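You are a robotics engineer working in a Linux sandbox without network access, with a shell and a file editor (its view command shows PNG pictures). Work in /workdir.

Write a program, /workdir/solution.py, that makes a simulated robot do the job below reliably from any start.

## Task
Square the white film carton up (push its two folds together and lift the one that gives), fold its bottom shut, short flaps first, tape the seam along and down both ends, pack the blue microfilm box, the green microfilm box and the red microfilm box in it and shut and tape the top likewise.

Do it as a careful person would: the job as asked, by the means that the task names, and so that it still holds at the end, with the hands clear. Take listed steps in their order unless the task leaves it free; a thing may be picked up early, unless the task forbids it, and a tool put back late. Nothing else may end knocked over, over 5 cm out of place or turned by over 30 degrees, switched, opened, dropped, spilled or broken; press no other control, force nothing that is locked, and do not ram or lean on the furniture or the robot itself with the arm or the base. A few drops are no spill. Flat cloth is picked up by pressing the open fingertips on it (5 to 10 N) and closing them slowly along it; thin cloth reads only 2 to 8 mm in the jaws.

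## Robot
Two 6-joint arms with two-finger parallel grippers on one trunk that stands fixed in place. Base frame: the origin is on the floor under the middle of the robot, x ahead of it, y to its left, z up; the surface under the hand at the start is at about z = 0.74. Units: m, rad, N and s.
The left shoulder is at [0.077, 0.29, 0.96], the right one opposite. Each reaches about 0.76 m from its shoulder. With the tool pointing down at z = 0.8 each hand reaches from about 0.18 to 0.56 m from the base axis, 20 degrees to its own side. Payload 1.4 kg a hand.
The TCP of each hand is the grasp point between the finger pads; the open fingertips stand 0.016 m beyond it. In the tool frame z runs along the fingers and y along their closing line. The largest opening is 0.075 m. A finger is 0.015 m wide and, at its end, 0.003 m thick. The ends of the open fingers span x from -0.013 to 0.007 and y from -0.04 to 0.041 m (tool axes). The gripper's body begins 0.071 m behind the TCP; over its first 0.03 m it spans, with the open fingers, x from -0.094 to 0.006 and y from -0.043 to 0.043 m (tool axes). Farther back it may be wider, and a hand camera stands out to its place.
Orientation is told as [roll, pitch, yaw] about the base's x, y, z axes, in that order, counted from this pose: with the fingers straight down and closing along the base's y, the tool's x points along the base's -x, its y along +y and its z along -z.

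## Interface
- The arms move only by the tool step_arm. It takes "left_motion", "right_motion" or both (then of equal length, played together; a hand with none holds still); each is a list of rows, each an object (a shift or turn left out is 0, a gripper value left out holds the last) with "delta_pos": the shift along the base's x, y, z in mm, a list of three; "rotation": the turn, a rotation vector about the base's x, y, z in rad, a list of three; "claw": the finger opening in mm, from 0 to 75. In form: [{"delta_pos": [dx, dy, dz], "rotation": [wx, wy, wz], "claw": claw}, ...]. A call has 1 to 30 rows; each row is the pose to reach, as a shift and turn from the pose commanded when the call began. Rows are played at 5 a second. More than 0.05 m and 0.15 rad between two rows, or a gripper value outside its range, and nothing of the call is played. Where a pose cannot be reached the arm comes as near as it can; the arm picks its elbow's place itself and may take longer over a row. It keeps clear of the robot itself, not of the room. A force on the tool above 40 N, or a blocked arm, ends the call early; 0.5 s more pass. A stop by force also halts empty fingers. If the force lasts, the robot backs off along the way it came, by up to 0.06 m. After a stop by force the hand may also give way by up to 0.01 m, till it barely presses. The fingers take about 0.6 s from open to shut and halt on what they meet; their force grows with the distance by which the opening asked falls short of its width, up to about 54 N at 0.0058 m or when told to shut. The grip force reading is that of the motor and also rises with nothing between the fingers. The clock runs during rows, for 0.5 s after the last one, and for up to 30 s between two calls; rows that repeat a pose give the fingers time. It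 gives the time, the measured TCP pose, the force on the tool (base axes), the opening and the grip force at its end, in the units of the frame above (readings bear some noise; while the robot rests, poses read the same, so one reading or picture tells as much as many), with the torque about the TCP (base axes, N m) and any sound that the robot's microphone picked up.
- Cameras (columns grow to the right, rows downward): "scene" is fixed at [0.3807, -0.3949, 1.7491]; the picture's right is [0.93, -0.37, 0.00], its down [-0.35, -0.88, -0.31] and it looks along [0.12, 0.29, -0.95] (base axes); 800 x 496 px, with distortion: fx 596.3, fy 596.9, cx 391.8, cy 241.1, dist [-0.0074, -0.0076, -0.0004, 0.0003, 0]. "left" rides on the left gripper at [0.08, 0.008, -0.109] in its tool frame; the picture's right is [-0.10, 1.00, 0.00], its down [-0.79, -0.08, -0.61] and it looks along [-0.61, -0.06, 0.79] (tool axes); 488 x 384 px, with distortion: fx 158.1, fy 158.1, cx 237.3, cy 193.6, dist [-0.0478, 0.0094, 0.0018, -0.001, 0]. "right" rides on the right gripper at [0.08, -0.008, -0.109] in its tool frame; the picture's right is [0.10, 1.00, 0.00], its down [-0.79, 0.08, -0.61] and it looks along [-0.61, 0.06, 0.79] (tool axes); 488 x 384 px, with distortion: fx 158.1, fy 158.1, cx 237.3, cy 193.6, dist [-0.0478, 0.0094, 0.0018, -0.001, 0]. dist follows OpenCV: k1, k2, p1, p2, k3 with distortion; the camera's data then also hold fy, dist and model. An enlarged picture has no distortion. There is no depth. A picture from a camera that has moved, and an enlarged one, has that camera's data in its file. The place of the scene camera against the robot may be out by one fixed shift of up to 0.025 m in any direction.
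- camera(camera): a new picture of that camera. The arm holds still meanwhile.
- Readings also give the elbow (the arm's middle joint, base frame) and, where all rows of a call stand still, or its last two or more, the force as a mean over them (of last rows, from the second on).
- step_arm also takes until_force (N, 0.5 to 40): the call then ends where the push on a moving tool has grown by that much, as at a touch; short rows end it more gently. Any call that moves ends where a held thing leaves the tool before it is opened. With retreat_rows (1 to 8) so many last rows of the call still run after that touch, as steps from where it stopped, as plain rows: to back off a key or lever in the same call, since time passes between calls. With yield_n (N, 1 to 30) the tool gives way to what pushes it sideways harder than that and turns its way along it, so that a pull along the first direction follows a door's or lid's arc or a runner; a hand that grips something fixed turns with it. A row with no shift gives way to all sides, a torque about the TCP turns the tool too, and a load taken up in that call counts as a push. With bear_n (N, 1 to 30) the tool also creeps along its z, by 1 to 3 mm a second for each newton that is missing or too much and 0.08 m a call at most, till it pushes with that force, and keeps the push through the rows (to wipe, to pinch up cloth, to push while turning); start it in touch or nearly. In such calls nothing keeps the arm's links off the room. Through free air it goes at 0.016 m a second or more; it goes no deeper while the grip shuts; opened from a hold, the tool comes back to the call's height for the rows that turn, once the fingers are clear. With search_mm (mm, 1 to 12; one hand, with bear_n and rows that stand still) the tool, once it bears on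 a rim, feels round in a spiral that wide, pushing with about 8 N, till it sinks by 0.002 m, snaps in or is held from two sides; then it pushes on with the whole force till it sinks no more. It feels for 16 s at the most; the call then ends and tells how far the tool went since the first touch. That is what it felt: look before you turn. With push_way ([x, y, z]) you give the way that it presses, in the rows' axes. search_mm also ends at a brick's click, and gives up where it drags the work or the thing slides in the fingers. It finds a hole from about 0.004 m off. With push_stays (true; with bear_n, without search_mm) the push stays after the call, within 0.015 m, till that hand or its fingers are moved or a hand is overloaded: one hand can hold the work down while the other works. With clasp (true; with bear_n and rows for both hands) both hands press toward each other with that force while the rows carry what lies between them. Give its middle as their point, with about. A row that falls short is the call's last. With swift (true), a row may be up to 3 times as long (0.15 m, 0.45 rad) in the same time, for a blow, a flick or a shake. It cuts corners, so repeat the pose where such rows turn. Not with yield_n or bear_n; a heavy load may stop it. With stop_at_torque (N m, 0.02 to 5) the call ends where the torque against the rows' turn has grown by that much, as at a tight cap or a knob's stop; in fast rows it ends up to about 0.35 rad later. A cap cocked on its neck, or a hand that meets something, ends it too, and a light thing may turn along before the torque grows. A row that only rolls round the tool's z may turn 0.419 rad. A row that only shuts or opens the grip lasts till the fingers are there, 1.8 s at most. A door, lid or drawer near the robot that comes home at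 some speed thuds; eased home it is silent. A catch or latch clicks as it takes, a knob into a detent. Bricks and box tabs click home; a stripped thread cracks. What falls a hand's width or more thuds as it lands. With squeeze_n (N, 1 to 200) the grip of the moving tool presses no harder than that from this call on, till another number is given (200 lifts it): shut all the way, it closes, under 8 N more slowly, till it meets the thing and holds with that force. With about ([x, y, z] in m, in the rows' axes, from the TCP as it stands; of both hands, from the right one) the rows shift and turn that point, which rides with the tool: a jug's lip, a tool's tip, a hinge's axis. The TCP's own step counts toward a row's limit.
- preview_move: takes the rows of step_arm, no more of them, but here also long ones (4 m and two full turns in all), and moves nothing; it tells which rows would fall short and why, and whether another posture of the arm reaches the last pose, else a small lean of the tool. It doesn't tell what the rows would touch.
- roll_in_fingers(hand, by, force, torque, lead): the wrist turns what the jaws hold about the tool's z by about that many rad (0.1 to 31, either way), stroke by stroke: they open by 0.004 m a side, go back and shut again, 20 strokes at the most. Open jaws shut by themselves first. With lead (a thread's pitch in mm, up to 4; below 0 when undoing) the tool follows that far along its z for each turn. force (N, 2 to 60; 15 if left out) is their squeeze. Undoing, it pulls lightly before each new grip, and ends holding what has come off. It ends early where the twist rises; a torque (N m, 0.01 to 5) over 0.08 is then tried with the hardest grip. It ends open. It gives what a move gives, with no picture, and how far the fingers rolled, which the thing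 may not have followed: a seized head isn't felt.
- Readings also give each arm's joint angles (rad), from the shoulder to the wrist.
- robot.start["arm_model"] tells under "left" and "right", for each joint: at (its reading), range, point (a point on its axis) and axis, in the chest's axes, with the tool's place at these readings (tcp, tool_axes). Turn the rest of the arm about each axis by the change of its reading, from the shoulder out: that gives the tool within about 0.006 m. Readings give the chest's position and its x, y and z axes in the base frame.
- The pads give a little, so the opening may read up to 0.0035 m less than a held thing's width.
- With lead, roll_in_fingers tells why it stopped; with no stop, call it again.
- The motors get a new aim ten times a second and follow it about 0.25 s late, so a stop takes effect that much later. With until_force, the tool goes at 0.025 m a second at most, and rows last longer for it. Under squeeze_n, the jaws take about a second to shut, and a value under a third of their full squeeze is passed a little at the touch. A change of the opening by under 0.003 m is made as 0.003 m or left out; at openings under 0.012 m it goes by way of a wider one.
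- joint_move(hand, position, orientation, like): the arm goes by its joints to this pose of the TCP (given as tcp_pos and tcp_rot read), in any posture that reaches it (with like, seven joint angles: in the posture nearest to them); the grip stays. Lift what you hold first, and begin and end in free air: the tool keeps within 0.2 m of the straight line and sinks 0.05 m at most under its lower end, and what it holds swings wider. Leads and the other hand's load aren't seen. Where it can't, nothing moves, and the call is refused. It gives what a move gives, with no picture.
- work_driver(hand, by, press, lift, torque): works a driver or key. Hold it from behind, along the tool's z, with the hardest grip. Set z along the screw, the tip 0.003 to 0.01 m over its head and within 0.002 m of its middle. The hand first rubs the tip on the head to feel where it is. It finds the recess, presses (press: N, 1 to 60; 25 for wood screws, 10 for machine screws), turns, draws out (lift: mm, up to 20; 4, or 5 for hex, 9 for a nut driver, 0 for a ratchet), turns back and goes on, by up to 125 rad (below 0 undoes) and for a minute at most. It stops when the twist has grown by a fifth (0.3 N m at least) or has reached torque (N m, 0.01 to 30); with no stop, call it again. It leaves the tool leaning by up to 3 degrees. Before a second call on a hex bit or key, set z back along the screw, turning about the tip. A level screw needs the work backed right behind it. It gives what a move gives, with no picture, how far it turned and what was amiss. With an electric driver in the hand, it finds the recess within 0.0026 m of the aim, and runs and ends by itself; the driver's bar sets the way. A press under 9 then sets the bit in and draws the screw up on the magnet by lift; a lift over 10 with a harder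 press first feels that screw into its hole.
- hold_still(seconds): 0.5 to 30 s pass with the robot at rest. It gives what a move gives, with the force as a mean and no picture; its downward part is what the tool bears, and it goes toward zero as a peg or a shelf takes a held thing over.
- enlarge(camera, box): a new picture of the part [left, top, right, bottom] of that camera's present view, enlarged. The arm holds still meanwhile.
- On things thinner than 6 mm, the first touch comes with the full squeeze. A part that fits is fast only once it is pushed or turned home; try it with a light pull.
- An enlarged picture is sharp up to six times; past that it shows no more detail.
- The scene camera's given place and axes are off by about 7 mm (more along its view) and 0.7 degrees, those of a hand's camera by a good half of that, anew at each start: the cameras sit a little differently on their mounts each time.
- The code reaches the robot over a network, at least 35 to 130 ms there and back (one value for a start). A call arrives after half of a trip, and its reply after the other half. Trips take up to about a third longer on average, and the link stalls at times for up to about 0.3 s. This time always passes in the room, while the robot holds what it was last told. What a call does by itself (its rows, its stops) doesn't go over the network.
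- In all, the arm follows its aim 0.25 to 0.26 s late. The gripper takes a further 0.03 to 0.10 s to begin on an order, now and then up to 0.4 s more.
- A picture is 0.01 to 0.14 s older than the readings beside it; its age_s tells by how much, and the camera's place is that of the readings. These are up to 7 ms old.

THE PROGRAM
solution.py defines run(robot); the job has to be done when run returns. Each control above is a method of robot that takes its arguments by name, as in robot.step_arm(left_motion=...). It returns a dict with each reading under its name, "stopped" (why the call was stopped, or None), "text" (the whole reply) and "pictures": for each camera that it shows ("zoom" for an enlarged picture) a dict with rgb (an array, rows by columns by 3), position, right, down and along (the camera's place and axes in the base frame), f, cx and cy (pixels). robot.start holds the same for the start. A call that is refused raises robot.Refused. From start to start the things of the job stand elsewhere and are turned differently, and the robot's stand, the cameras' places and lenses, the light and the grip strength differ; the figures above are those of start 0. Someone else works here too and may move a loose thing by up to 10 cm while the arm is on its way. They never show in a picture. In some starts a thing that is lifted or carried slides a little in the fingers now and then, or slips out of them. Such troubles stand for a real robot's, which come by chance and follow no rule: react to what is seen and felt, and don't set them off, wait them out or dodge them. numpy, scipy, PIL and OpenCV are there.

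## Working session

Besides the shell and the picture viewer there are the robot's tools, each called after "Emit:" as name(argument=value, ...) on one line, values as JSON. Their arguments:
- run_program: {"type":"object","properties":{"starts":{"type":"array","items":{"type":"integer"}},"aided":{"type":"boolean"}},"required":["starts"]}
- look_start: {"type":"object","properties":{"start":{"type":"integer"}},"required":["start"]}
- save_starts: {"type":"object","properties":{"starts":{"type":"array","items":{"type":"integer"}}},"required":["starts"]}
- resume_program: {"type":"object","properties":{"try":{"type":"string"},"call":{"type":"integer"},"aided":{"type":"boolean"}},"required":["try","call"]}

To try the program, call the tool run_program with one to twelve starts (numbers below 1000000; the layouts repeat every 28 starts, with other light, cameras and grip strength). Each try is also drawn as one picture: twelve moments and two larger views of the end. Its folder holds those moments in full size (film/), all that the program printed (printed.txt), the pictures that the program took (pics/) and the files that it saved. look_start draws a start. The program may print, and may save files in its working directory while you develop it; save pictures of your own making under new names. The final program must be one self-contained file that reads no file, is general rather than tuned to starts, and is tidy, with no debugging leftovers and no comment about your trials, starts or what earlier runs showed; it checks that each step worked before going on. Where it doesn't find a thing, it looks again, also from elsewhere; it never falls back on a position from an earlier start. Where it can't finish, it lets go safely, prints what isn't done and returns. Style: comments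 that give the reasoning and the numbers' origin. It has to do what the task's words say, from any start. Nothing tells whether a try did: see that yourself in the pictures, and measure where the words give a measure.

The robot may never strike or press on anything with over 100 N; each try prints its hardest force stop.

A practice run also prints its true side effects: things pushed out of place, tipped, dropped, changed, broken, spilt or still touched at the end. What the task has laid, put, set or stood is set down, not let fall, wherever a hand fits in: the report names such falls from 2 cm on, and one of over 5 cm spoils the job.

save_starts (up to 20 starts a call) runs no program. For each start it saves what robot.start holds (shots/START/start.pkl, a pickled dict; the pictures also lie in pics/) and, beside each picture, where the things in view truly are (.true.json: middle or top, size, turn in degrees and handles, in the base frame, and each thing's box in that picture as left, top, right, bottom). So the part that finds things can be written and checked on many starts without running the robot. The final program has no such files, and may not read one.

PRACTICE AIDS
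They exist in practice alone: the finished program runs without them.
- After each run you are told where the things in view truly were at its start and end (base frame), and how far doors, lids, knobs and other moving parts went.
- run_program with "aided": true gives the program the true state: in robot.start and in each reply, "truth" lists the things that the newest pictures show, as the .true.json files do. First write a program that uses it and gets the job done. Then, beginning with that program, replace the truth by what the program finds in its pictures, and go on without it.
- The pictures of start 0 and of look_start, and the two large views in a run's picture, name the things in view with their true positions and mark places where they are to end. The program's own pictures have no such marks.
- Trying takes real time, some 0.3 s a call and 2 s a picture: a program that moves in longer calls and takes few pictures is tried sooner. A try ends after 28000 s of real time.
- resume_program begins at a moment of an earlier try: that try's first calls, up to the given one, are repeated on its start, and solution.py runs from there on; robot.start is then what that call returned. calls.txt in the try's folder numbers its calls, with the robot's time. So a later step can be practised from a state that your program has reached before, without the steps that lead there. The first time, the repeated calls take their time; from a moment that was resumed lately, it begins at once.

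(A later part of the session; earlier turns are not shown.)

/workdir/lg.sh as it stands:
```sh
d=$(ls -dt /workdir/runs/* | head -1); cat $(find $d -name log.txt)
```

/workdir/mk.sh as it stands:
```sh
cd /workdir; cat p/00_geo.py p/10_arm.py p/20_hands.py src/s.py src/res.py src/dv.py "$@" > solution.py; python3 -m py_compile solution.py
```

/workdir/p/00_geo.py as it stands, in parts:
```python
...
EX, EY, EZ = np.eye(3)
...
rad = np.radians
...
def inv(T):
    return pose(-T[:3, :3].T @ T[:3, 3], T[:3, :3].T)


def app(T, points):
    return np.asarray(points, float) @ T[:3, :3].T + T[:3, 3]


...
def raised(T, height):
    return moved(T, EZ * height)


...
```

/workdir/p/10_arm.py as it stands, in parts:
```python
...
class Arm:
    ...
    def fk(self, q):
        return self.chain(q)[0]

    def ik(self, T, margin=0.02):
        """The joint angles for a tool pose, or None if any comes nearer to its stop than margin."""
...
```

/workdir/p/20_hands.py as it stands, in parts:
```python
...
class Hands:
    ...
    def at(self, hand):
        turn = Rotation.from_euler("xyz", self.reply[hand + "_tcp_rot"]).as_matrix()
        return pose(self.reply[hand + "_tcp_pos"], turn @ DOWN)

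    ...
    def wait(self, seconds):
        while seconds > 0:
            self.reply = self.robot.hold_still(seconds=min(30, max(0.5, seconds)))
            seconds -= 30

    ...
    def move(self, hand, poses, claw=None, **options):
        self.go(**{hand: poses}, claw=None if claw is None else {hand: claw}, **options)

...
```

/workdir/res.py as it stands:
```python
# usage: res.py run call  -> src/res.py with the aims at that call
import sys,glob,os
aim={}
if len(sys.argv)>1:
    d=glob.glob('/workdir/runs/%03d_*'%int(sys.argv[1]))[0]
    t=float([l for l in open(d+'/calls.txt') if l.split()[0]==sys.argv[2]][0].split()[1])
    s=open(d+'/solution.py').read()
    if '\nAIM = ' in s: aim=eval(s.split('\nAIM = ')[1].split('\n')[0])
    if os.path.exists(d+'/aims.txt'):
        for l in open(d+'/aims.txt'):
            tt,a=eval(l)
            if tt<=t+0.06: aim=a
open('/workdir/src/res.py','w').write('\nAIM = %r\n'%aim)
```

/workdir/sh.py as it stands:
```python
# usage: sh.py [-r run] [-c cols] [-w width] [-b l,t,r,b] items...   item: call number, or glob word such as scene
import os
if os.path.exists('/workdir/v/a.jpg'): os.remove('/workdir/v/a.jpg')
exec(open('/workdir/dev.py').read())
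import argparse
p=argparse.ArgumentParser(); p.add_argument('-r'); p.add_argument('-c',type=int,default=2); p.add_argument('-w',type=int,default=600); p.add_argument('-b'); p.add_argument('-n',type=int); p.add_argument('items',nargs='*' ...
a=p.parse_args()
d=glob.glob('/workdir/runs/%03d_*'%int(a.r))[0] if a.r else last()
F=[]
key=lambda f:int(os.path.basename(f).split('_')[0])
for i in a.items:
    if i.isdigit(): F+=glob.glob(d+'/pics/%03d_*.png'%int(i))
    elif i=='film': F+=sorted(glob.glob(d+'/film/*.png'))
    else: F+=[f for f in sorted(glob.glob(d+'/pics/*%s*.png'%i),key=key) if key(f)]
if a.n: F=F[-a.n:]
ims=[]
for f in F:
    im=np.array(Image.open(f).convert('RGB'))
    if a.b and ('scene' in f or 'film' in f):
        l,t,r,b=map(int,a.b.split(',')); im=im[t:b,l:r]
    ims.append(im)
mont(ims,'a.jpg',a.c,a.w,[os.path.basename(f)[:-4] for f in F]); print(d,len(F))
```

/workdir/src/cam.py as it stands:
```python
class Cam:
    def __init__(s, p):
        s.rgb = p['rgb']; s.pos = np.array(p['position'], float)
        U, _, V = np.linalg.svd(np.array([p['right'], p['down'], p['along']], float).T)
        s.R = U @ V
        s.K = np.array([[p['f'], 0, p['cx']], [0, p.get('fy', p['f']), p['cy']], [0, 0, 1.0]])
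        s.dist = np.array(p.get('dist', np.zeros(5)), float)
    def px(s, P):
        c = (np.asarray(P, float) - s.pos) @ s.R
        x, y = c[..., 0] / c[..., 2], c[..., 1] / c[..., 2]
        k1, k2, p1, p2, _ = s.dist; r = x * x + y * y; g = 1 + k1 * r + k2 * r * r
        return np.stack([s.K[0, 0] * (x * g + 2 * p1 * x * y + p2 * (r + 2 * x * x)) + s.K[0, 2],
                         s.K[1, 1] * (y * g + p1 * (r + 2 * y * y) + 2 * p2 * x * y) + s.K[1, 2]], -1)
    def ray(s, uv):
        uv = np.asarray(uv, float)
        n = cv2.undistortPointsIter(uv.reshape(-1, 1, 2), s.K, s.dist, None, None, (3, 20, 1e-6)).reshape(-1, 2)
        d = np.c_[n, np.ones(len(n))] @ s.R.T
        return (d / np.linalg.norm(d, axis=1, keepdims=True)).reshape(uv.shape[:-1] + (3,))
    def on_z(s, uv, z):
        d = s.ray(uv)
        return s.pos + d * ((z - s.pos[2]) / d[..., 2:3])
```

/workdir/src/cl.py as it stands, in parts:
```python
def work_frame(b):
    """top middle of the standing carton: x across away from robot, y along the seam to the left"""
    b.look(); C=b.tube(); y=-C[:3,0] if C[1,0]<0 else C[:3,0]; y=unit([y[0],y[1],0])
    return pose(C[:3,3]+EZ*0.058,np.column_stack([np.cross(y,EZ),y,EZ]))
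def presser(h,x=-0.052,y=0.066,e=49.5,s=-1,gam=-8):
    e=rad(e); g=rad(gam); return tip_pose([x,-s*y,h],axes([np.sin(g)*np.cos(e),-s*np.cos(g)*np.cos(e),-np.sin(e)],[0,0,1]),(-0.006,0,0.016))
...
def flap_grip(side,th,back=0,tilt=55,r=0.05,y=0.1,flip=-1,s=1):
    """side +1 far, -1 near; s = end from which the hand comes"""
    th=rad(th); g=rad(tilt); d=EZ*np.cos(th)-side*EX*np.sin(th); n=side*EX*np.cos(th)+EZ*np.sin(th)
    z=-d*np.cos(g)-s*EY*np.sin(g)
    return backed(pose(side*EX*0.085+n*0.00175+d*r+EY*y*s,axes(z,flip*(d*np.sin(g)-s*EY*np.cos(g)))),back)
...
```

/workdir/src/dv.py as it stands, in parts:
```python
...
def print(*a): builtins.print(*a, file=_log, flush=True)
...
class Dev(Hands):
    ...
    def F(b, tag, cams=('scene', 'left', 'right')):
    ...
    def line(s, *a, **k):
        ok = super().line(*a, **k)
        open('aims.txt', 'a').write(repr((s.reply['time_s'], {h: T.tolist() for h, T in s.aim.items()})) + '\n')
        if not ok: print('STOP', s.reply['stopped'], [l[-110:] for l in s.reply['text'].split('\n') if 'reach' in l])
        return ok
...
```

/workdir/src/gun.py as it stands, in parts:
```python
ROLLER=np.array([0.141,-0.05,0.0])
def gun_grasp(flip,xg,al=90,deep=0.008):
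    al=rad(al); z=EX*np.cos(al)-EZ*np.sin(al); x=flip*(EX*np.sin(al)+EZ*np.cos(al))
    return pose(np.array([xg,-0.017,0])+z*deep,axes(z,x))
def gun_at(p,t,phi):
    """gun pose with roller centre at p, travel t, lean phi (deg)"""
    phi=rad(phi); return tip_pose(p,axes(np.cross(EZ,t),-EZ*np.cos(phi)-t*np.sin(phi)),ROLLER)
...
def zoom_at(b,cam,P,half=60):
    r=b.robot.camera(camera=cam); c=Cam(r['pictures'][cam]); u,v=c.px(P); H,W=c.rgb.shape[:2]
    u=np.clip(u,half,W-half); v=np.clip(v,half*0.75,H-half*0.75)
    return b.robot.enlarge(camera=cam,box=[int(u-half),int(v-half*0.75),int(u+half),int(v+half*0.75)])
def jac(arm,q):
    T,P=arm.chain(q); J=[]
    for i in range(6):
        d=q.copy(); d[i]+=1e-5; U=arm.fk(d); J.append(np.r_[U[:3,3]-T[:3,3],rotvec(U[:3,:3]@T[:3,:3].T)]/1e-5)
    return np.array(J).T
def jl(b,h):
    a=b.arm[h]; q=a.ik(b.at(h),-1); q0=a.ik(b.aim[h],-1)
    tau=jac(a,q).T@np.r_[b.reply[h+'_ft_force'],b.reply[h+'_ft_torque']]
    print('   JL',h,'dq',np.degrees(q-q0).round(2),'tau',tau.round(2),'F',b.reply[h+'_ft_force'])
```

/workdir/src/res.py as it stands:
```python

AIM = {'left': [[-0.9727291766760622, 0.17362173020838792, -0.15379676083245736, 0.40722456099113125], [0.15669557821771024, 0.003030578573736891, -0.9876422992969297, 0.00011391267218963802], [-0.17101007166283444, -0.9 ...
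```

```bash
cd /workdir; sh lg.sh; python3 sh.py -c 3 -w 500 -n 3 zoom scene; tail -5 $(ls -dt runs/* | head -1)/calls.txt
```

```text
start bab=90.3 frb=90.0 leb=90.0 lew=88.4 rib=90.0 gun [0.475, -0.505, 0.769] y15 t0 C [0.358, -0.144, 0.884] y-92 t90 t=212.1 [-1. -1.  2.] [-2. 12. 20.]
   JL right dq [-0.09 -0.76 -0.45  1.67 -5.92 -0.29] tau [-0.25 -5.1  -1.88  1.3  -1.39 -0.27] F [-6.2, -2.2, 14.1]
   JL left dq [ 0.06 -0.21 -0.18  0.21 -0.4  -0.22] tau [ 1.02  1.3   2.56  2.28 -0.27  0.35] F [-8.3, 5.0, -3.2]
L 0.000 bab=90.3 frb=90.3 leb=90.0 lew=88.5 rib=90.0 gun [0.475, -0.505, 0.769] y15 t0 C [0.359, -0.144, 0.884] y-92 t90 t=220.7 [-1. -1.  9.] [-0. 12. 20.]
   JL left dq [-0.1  -0.8  -0.32  0.24 -0.94 -0.26] tau [-1.68 -5.14 -3.63 -1.07  0.04 -0.08] F [3.0, 1.4, 10.4]
L -0.010 bab=90.3 frb=90.3 leb=90.0 lew=88.5 rib=90.0 gun [0.475, -0.505, 0.769] y15 t0 C [0.361, -0.144, 0.884] y-92 t90 t=222.2 [-0. -6. 17.] [ 1. 12. 20.]
   JL left dq [-0.24 -1.22 -0.58 -0.47 -2.45  0.19] tau [-2.14 -8.46 -5.21 -0.86 -0.36  0.05] F [1.2, 4.3, 17.2]
L -0.024 bab=90.3 frb=90.3 frt=-2.6 leb=90.0 lew=88.5 rib=90.0 gun [0.475, -0.505, 0.769] y15 t0 C [0.362, -0.144, 0.884] y-92 t90 t=223.9 [  1. -12.  28.] [ 2. 11. 20.]
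   JL left dq [-0.4  -1.81 -0.79 -1.75 -4.88  1.01] tau [ -1.58 -11.16  -5.98  -0.17  -1.23   0.38] F [-3.4, 7.1, 22.9]
swapped bab=90.3 frb=90.3 frt=-3.0 leb=90.0 lew=88.5 rib=90.0 gun [0.475, -0.505, 0.769] y15 t0 C [0.363, -0.144, 0.884] y-92 t90 t=226.0 [  1. -12.  28.] [1. 3. 0.]
   JL left dq [-0.45 -1.82 -0.73 -1.8  -4.95  1.02] tau [ -2.25 -11.5   -6.24  -0.24  -1.08   0.37] F [-2.5, 8.0, 23.7]
   JL right dq [ 0.05  0.25  0.78 -0.15  0.67 -0.07] tau [ 0.42  2.24  0.8  -0.39 -0.02 -0.01] F [1.9, -0.1, -5.9]
put bab=88.4 bat=4.2 frb=90.3 leb=90.0 lew=88.6 rib=90.0 gun [0.422, -0.599, 0.769] y49 t0 C [0.356, -0.145, 0.884] y-92 t90 t=245.9 [  7. -21.  30.] [-0.  0. -1.]
   JL right dq [ 0.16  0.27 -0.02 -0.78  1.42 -0.16] tau [ 0.04  2.91  2.46  1.08  0.45 -0.24] F [-3.6, 3.8, -5.4]
[[ 0.999  0.035  0.     0.443]
 [-0.035  0.999  0.    -0.15 ]
 [ 0.     0.     1.     0.942]
 [ 0.     0.     0.     1.   ]]
upright bab=87.7 bat=4.1 frb=90.3 leb=90.0 lew=88.6 rib=90.0 gun [0.428, -0.414, 1.017] y94 t88 C [0.356, -0.145, 0.884] y-92 t90 t=265.9 [ 11. -25.  30.] [ -3.   1. -18.]
   F [ 3.9 -2.  -2.2] [ 0.06  0.05 -0.04] w 0.022 rot lag [ 1.5  3.8 -0.1]
   JL right dq [ 0.04  0.18  0.19  3.98  0.18 -0.59] tau [-0.37  1.36  0.46  0.29  0.4  -0.04] F [3.9, -2.0, -2.2]
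/workdir/runs/040_start27 3
198 261.1 s camera
199 265.9 s step_arm
200 265.9 s camera
201 265.9 s camera
202 266.0 s camera
```

View /workdir/v/a.jpg

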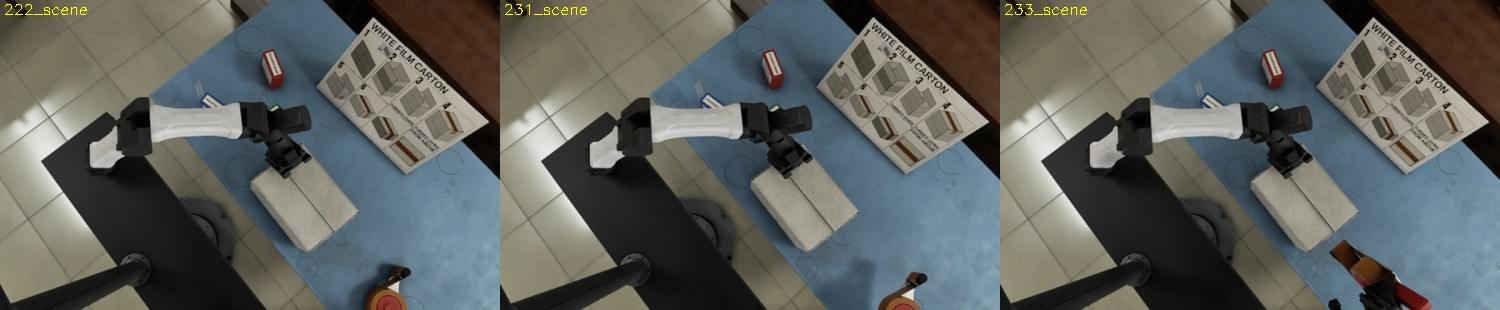

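```bash
cd /workdir
python3 res.py 40 199; cat >> src/gun.py <<'E'
KJ=np.array([300,350,350,17,13.5,11.5])
def loaded(arm,T,loads):
    """loads: (point in tool frame, force on the tool in base axes)"""
    q=arm.ik(T,-1); w=np.zeros(6)
    for p,f in loads: w+=np.r_[f,np.cross(T[:3,:3]@p,f)]
    return arm.fk(q-jac(arm,q).T@w/KJ)
E
cat > e21.py <<'E'
def run(robot):
    b=Dev(robot); h='right'; G=gun_grasp(1,-0.05); W=work_frame(b); Gi=inv(G)
    def aim(y,z,phi,f=(0,0)):
        return loaded(b.arm[h],W@gun_at(np.array([0,y,z]),EY,phi)@G,[(app(Gi,[0.02,0,0]),-4.3*EZ),(app(Gi,ROLLER),W[:3,:3]@np.array([0,f[0],f[1]]))])
    def st(tag,z=True):
        b.F(tag,('scene',)); p=app(inv(W)@b.at(h)@Gi,ROLLER); print('   roller',p); jl(b,h)
        if z: zoom_at(b,'scene',app(W,[0,-0.11,-0.01]),60)
    def go(*a,step=0.005): b.line(right=aim(*a),step=step,turn=0.04,rest=2)
    go(-0.16,-0.05,-25); st('near')
    go(-0.136,-0.05,-25,(-4,0)); st('press'); b.wait(1)
    go(-0.136,-0.025,-25,(-4,0)); st('up')
    go(-0.136,0.003,-20,(-4,0)); st('up')
    go(-0.133,0.012,-10,(-3,3)); go(-0.122,0.016,5,(0,4)); st('corner')
    go(-0.08,0.016,15,(0,5)); st('along')
    go(-0.04,0.016,15,(0,5)); st('along')
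    go(-0.04,0.04,15); st('lift')
E
sh mk.sh src/cam.py src/gun.py src/cl.py e21.py
```

```text
(no output)
```

Emit:
resume_program(try="040_start27", call=199, aided=true)

```text
start 27: the program ran to its end; ended at 294 s after 35 calls; force stops 0; side effects: film carton back bottom is still touched; film carton front bottom is still touched; film tape gun is still touched; picture: runs/041_start27/film.png
truly, at the start (base frame, m): white film carton middle [0.47, -0.134, 0.742], turned -98.0 degrees; blue microfilm box middle [0.436, 0.24, 0.789], turned 102.0 degrees; white film carton inside top [0.419, -0.126, 0.828], turned -98.0 degrees; green microfilm box middle [0.547, 0.079, 0.789], turned 19.0 degrees; red microfilm box middle [0.672, 0.229, 0.789], turned 69.0 degrees; white film carton left bottom flap middle [0.379, -0.085, 0.749], turned to 0.0 degrees (shut 90.0, open 0.0); white film carton front bottom flap middle [0.37, -0.12, 0.742], turned to 0.0 degrees (shut 90.0, open 0.0); white film carton back bottom flap middle [0.346, -0.288, 0.752], turned to 0.0 degrees (shut 90.0, open 0.0); white film carton left wall middle [0.475, -0.099, 0.749], turned to 2.0 degrees (shut 90.0, open 0.0); white film carton back wall middle [0.447, -0.302, 0.752], turned to 178.0 degrees (shut 90.0, open 0.0); white film carton left top flap middle [0.572, -0.112, 0.749], turned to 0.0 degrees (shut 90.0, open 0.0); white film carton front top flap middle [0.571, -0.148, 0.742], turned to 0.0 degrees (shut 90.0, open 0.0); white film carton back top flap middle [0.547, -0.316, 0.752], turned to 0.0 degrees (shut 90.0, open 0.0)
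truly, at the end (base frame, m): white film carton middle [0.357, -0.145, 0.884], turned -92.0 degrees; blue microfilm box middle [0.436, 0.24, 0.789], turned 102.0 degrees; green microfilm box middle [0.544, 0.102, 0.789], turned -2.0 degrees; red microfilm box middle [0.672, 0.229, 0.789], turned 69.0 degrees; white film carton left bottom flap middle [0.446, -0.071, 0.938], turned to 90.0 degrees (shut 90.0, open 0.0); red tape gun middle [0.439, -0.198, 1.129], turned -95.0 degrees; white film carton left wall middle [0.448, -0.028, 0.884], turned to 88.6 degrees (shut 90.0, open 0.0); white film carton back bottom flap middle [0.488, -0.153, 0.944], turned to 87.9 degrees (shut 90.0, open 0.0); white film carton front bottom flap middle [0.4, -0.146, 0.942], turned to 90.3 degrees (shut 90.0, open 0.0); white film carton back wall middle [0.531, -0.154, 0.884], turned to 91.4 degrees (shut 90.0, open 0.0); white film carton right bottom flap middle [0.442, -0.228, 0.938], turned to 90.0 degrees (shut 90.0, open 0.0); white film carton left top flap middle [0.448, -0.028, 0.786], turned to -0.0 degrees (shut 90.0, open 0.0); white film carton front top flap middle [0.358, -0.145, 0.783], turned to 0.8 degrees (shut 90.0, open 0.0); white film carton right wall middle [0.44, -0.271, 0.884], turned to 88.6 degrees (shut 90.0, open 0.0); leaflet middle [0.872, -0.11, 0.873], turned -87.0 degrees
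truly, parts that move: white film carton left bottom flap turns from 90 (shut) to 0 (open) degrees: 0 at the start, 0 to 90 on the way, 90 at the end; white film carton front bottom flap turns from 90 (shut) to 0 (open) degrees: 0 at the start, 0 to 90.3 on the way, 90.3 at the end; white film carton back bottom flap turns from 90 (shut) to 0 (open) degrees: 0 at the start, 0 to 90.3 on the way, 87.9 at the end; white film carton left wall turns from 90 (shut) to 0 (open) degrees: 2 at the start, 2 to 88.7 on the way, 88.6 at the end; white film carton back wall turns from 90 (shut) to 0 (open) degrees: 178 at the start, 91.3 to 178 on the way, 91.4 at the end; white film carton left top flap turns from 90 (shut) to 0 (open) degrees: 0 at the start, 0 to 0 on the way, -0 at the end; white film carton front top flap turns from 90 (shut) to 0 (open) degrees: 0 at the start, -5.4 to 1.9 on the way, 0.8 at the end; white film carton back top flap turns from 90 (shut) to 0 (open) degrees: 0 at the start, 0 to 0 on the way, 0 at the end
```

```bash
cd /workdir; sh lg.sh; python3 sh.py -c 4 -w 400 zoom; tail -2 $(ls -dt runs/* | head -1)/calls.txt
```

```text
near bab=87.7 frb=90.3 leb=90.0 lew=88.6 rib=90.0 gun [0.435, -0.414, 0.997] y86 t91 C [0.356, -0.145, 0.884] y-92 t90 t=267.9 [ 12. -25.  30.] [ -2.   3. -16.]
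   roller [-0.002 -0.159 -0.052]
   JL right dq [ 0.55 -0.26  0.35  4.    0.71 -1.38] tau [ 0.25  0.92  1.25  0.56 -0.14 -0.12] F [-0.3, 0.7, -2.8]
press bab=87.7 frb=90.3 leb=90.0 lew=88.6 rib=90.0 gun [0.435, -0.395, 0.998] y85 t91 C [0.356, -0.145, 0.884] y-92 t90 t=270.6 [ 12. -25.  30.] [ -1. -12. -12.] heard: rip
   roller [-0.001 -0.135 -0.05 ]
   JL right dq [-0.18 -0.01  0.1   2.58  3.   -4.48] tau [-2.24  1.28  0.54  0.34  1.03 -0.79] F [1.1, -6.2, -3.0]
up bab=87.7 frb=90.3 leb=90.0 lew=88.6 rib=90.0 gun [0.434, -0.394, 1.019] y85 t91 C [0.356, -0.144, 0.884] y-92 t90 t=274.8 [ 12. -25.  30.] [ -2. -12. -16.]
   roller [-0.003 -0.135 -0.029]
   JL right dq [-0.28  0.15  0.78  1.95  2.64 -4.96] tau [-0.66  2.02  2.4   0.97  0.38 -0.8 ] F [0.1, -1.4, -6.4]
up bab=87.7 frb=90.3 leb=90.0 lew=88.6 rib=90.0 gun [0.435, -0.381, 1.06] y84 t92 C [0.356, -0.144, 0.884] y-92 t90 t=277.8 [ 12. -25.  30.] [ -2.  -9. -13.] heard: rip
   roller [-0.002 -0.13   0.004]
   JL right dq [-0.06 -0.1   0.49  2.28  2.51 -3.8 ] tau [-1.16  1.73  2.24  0.91  0.49 -0.7 ] F [-0.8, -2.8, -5.4]
corner bab=87.7 frb=90.3 leb=90.0 lew=88.6 rib=90.0 gun [0.433, -0.315, 1.094] y-99 t89 C [0.356, -0.144, 0.884] y-92 t90 t=283.5 [ 12. -25.  30.] [ -3.  -3. -10.]
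   roller [-0.01  -0.131  0.007]
   JL right dq [ 0.05 -0.22  0.15  2.46  0.81 -0.63] tau [-0.54  0.51  0.8   0.39  0.22 -0.14] F [-0.2, -1.5, -1.6]
along bab=87.7 frb=90.3 leb=90.0 lew=88.7 rib=90.0 gun [0.431, -0.266, 1.098] y-101 t88 C [0.355, -0.144, 0.884] y-92 t90 t=287.8 [ 12. -25.  30.] [ -5. -19. -12.]
   roller [-0.02  -0.126  0.007]
   JL right dq [-0.15  0.1  -0.09  3.83  4.25 -5.97] tau [-1.77  0.83  2.4   1.36  1.   -0.89] F [-3.0, -5.0, -3.9]
along bab=87.9 frb=90.3 frt=-5.4 leb=90.0 lew=88.6 rib=90.0 gun [0.437, -0.211, 1.105] y-99 t88 C [0.367, -0.145, 0.884] y-92 t90 t=290.6 [ 12. -24.  30.] [-2. -7. -3.]
   roller [-0.008 -0.06   0.012]
   JL right dq [ 0.1   0.09 -0.15  1.31  1.95 -2.42] tau [-0.74 -0.54  0.82  0.84  0.77 -0.51] F [-4.7, -2.9, 0.5]
lift bab=87.9 frb=90.3 leb=90.0 lew=88.6 rib=90.0 gun [0.439, -0.198, 1.129] y-95 t89 C [0.357, -0.145, 0.884] y-92 t90 t=293.6 [ 12. -25.  31.] [ -2.   1. -16.]
   roller [-0.003 -0.04   0.038]
   JL right dq [0.17 0.23 0.39 3.16 0.24 1.19] tau [0.08 1.53 2.42 1.07 0.1  0.21] F [-1.9, -0.4, -5.4]
/workdir/runs/041_start27 8
233 293.7 s camera
234 293.7 s enlarge
```

View /workdir/v/a.jpg

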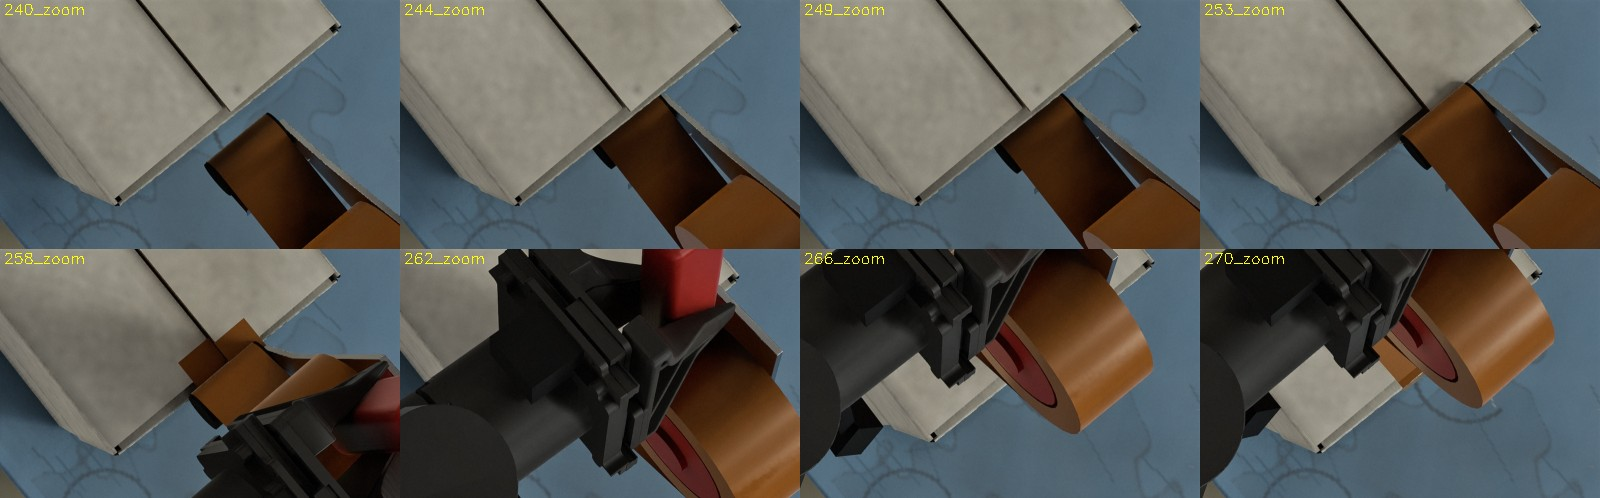

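```bash
cd /workdir; python3 res.py 41 234; cat > e22.py <<'E'
def run(robot):
    b=Dev(robot); h='right'; G=gun_grasp(1,-0.05); W=work_frame(b); Gi=inv(G)
    def aim(y,z,phi,f=(0,0)):
        return loaded(b.arm[h],W@gun_at(np.array([0,y,z]),EY,phi)@G,[(app(Gi,[0.02,0,0]),-4.3*EZ),(app(Gi,ROLLER),W[:3,:3]@np.array([0,f[0],f[1]]))])
    def st(tag,z=True):
        b.F(tag,('scene',)); p=app(inv(W)@b.at(h)@Gi,ROLLER); print('   roller',p); jl(b,h)
        if z: zoom_at(b,'scene',app(W,[0,-0.06,-0.01]),90); zoom_at(b,'left',app(W,[0,-0.06,0.02]),70)
    def go(*a,step=0.01): b.line(right=aim(*a),step=step,turn=0.04,rest=2)
    go(-0.04,0.08,5); st('lift')
    go(-0.3,0.08,-20,step=0.02); st('away')
    b.move('left',[b.at('left'),raised(b.at('left'),0.03)],step=0.01); st('left off'); b.wait(20); st('later',False)
    print(b.robot.camera(camera='scene')['text'])
    print([t for n,t in b.truth.items() if 'flap' not in n and 'wall' not in n])
E
sh mk.sh src/cam.py src/gun.py src/cl.py e22.py
```

```text
(no output)
```

Emit:
resume_program(try="041_start27", call=234, aided=true)

```text
start 27: the program ran to its end; ended at 324 s after 22 calls; force stops 0; side effects: film tape gun is still touched; picture: runs/042_start27/film.png
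truly, at the start (base frame, m): white film carton middle [0.47, -0.134, 0.742], turned -98.0 degrees; blue microfilm box middle [0.436, 0.24, 0.789], turned 102.0 degrees; white film carton inside top [0.419, -0.126, 0.828], turned -98.0 degrees; green microfilm box middle [0.547, 0.079, 0.789], turned 19.0 degrees; red microfilm box middle [0.672, 0.229, 0.789], turned 69.0 degrees; white film carton left bottom flap middle [0.379, -0.085, 0.749], turned to 0.0 degrees (shut 90.0, open 0.0); white film carton front bottom flap middle [0.37, -0.12, 0.742], turned to 0.0 degrees (shut 90.0, open 0.0); white film carton back bottom flap middle [0.346, -0.288, 0.752], turned to 0.0 degrees (shut 90.0, open 0.0); white film carton left wall middle [0.475, -0.099, 0.749], turned to 2.0 degrees (shut 90.0, open 0.0); white film carton back wall middle [0.447, -0.302, 0.752], turned to 178.0 degrees (shut 90.0, open 0.0); white film carton left top flap middle [0.572, -0.112, 0.749], turned to 0.0 degrees (shut 90.0, open 0.0); white film carton front top flap middle [0.571, -0.148, 0.742], turned to 0.0 degrees (shut 90.0, open 0.0); white film carton back top flap middle [0.547, -0.316, 0.752], turned to 0.0 degrees (shut 90.0, open 0.0)
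truly, at the end (base frame, m): white film carton middle [0.357, -0.145, 0.884], turned -92.0 degrees; blue microfilm box middle [0.436, 0.24, 0.789], turned 102.0 degrees; white film carton inside top [0.443, -0.148, 0.936], turned -92.0 degrees; green microfilm box middle [0.544, 0.102, 0.789], turned -2.0 degrees; red microfilm box middle [0.672, 0.229, 0.789], turned 69.0 degrees; white film carton left bottom flap middle [0.445, -0.071, 0.938], turned to 89.7 degrees (shut 90.0, open 0.0); red tape gun middle [0.427, -0.549, 1.135], turned 89.0 degrees; white film carton back bottom flap middle [0.487, -0.153, 0.944], turned to 87.9 degrees (shut 90.0, open 0.0); white film carton left wall middle [0.448, -0.028, 0.884], turned to 88.6 degrees (shut 90.0, open 0.0); white film carton front bottom flap middle [0.4, -0.146, 0.943], turned to 89.2 degrees (shut 90.0, open 0.0); white film carton back wall middle [0.53, -0.154, 0.884], turned to 91.4 degrees (shut 90.0, open 0.0); white film carton right bottom flap middle [0.442, -0.228, 0.938], turned to 89.7 degrees (shut 90.0, open 0.0); white film carton left top flap middle [0.448, -0.028, 0.787], turned to -0.0 degrees (shut 90.0, open 0.0); white film carton right wall middle [0.439, -0.271, 0.884], turned to 88.6 degrees (shut 90.0, open 0.0); white film carton front top flap middle [0.357, -0.145, 0.783], turned to 0.9 degrees (shut 90.0, open 0.0); leaflet middle [0.872, -0.11, 0.873], turned -87.0 degrees
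truly, parts that move: white film carton left bottom flap turns from 90 (shut) to 0 (open) degrees: 0 at the start, 0 to 90 on the way, 89.7 at the end; white film carton front bottom flap turns from 90 (shut) to 0 (open) degrees: 0 at the start, 0 to 90.3 on the way, 89.2 at the end; white film carton back bottom flap turns from 90 (shut) to 0 (open) degrees: 0 at the start, 0 to 87.9 on the way, 87.9 at the end; white film carton left wall turns from 90 (shut) to 0 (open) degrees: 2 at the start, 2 to 88.7 on the way, 88.6 at the end; white film carton back wall turns from 90 (shut) to 0 (open) degrees: 178 at the start, 91.3 to 178 on the way, 91.4 at the end; white film carton left top flap turns from 90 (shut) to 0 (open) degrees: 0 at the start, 0 to 0 on the way, -0 at the end; white film carton front top flap turns from 90 (shut) to 0 (open) degrees: 0 at the start, -5.4 to 1.9 on the way, 0.9 at the end; white film carton back top flap turns from 90 (shut) to 0 (open) degrees: 0 at the start, 0 to 10.7 on the way, 4.5 at the end
```

```bash
cd /workdir; sh lg.sh | cut -c1-900; python3 sh.py -c 3 -w 520 zoom; tail -2 $(ls -dt runs/* | head -1)/calls.txt
```

```text
lift bab=87.9 bat=4.5 frb=90.3 leb=90.0 lew=88.6 rib=90.0 gun [0.44, -0.222, 1.165] y-102 t89 C [0.357, -0.145, 0.884] y-92 t90 t=296.0 [ 12. -25.  30.] [ -1.   3. -18.] heard: snap
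   roller [-0.002 -0.039  0.078]
   JL right dq [0.63 0.56 0.15 3.39 0.66 0.26] tau [ 0.21  2.37  3.01  1.36 -0.09  0.12] F [-0.3, 0.4, -6.7]
away bab=87.9 frb=90.3 leb=90.0 lew=88.6 rib=90.0 gun [0.426, -0.549, 1.134] y89 t90 C [0.357, -0.145, 0.884] y-92 t90 t=300.8 [ 12. -25.  30.] [ -2.  -1. -14.]
   roller [-0.002 -0.302  0.077]
   JL right dq [-0.14  0.02  0.67  2.88  0.2  -1.28] tau [ 0.62  1.92  3.11  1.37 -0.53  0.01] F [-2.4, 3.3, -7.0]
left off bab=87.9 frb=89.2 leb=89.7 lew=88.6 rib=89.7 gun [0.427, -0.549, 1.134] y89 t90 C [0.357, -0.145, 0.884] y-92 t90 t=303.4 [-1. -1.  1.] [ -2.  -1. -14.]
   roller [-0.002 -0.302  0.077]
   JL right dq [-0.11 -0.07  0.71  2.92  0.35 -1.28] tau [-0.13  1.74  2.36  1.02 -0.16 -0.04] F [-2.0, 1.0, -5.4]
later bab=87.9 frb=89.2 leb=89.7 lew=88.6 rib=89.7 gun [0.427, -0.549, 1.135] y89 t90 C [0.357, -0.145, 0.884] y-92 t90 t=324.3 [-1. -2.  1.] [ -2.  -1. -14.]
   roller [-0.002 -0.302  0.077]
   JL right dq [-0.11 -0.    0.62  2.89  0.29 -1.24] tau [ 0.04  1.7   1.74  0.71  0.06 -0.08] F [0.3, 0.1, -4.1]
taken
[{'name': 'white film carton', 'centre': [0.357, -0.145, 0.884], 'size': [0.24, 0.116, 0.004], 'yaw': -92.0, 'tilt': 90, 'foot_top_z': [0.826, 0.942]}, {'name': 'blue microfilm box', 'centre': [0.436, 0.24, 0.789], 'size': [0.098, 0.04, 0.098], 'yaw': 102.0, 'tilt': 0, 'foot_top_z': [0.74, 0.838]}, {'name': 'green microfilm box', 'centre': [0.544, 0.102, 0.789], 'size': [0.098, 0.04, 0.098], 'yaw': -2.0, 'tilt': 0, 'foot_top_z': [0.74, 0.838]}, {'name': 'red microfilm box', 'centre': [0.672, 0.229, 0.789], 'size': [0.098, 0.04, 0.098], 'yaw': 69.0, 'tilt': 0, 'foot_top_z': [0.74, 0.838]}, {'name': 'red tape gun', 'centre': [0.427, -0.549, 1.135], 'size': [0.307, 0.125, 0.058], 'yaw': 89.0, 'tilt': 90, 'foot_top_z': [0.969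, 1.301], 'handles': [[0.426, -0.57, 1.228]]}, {'name': 'leaflet', 'centre': [0.872, -0.11, 0.873], 'size': [0.42, 0.193, 0.265], 'yaw': -87.0, 'tilt': 0, 'foot_top_z': 
/workdir/runs/042_start27 7
255 324.3 s camera
256 324.4 s camera
```

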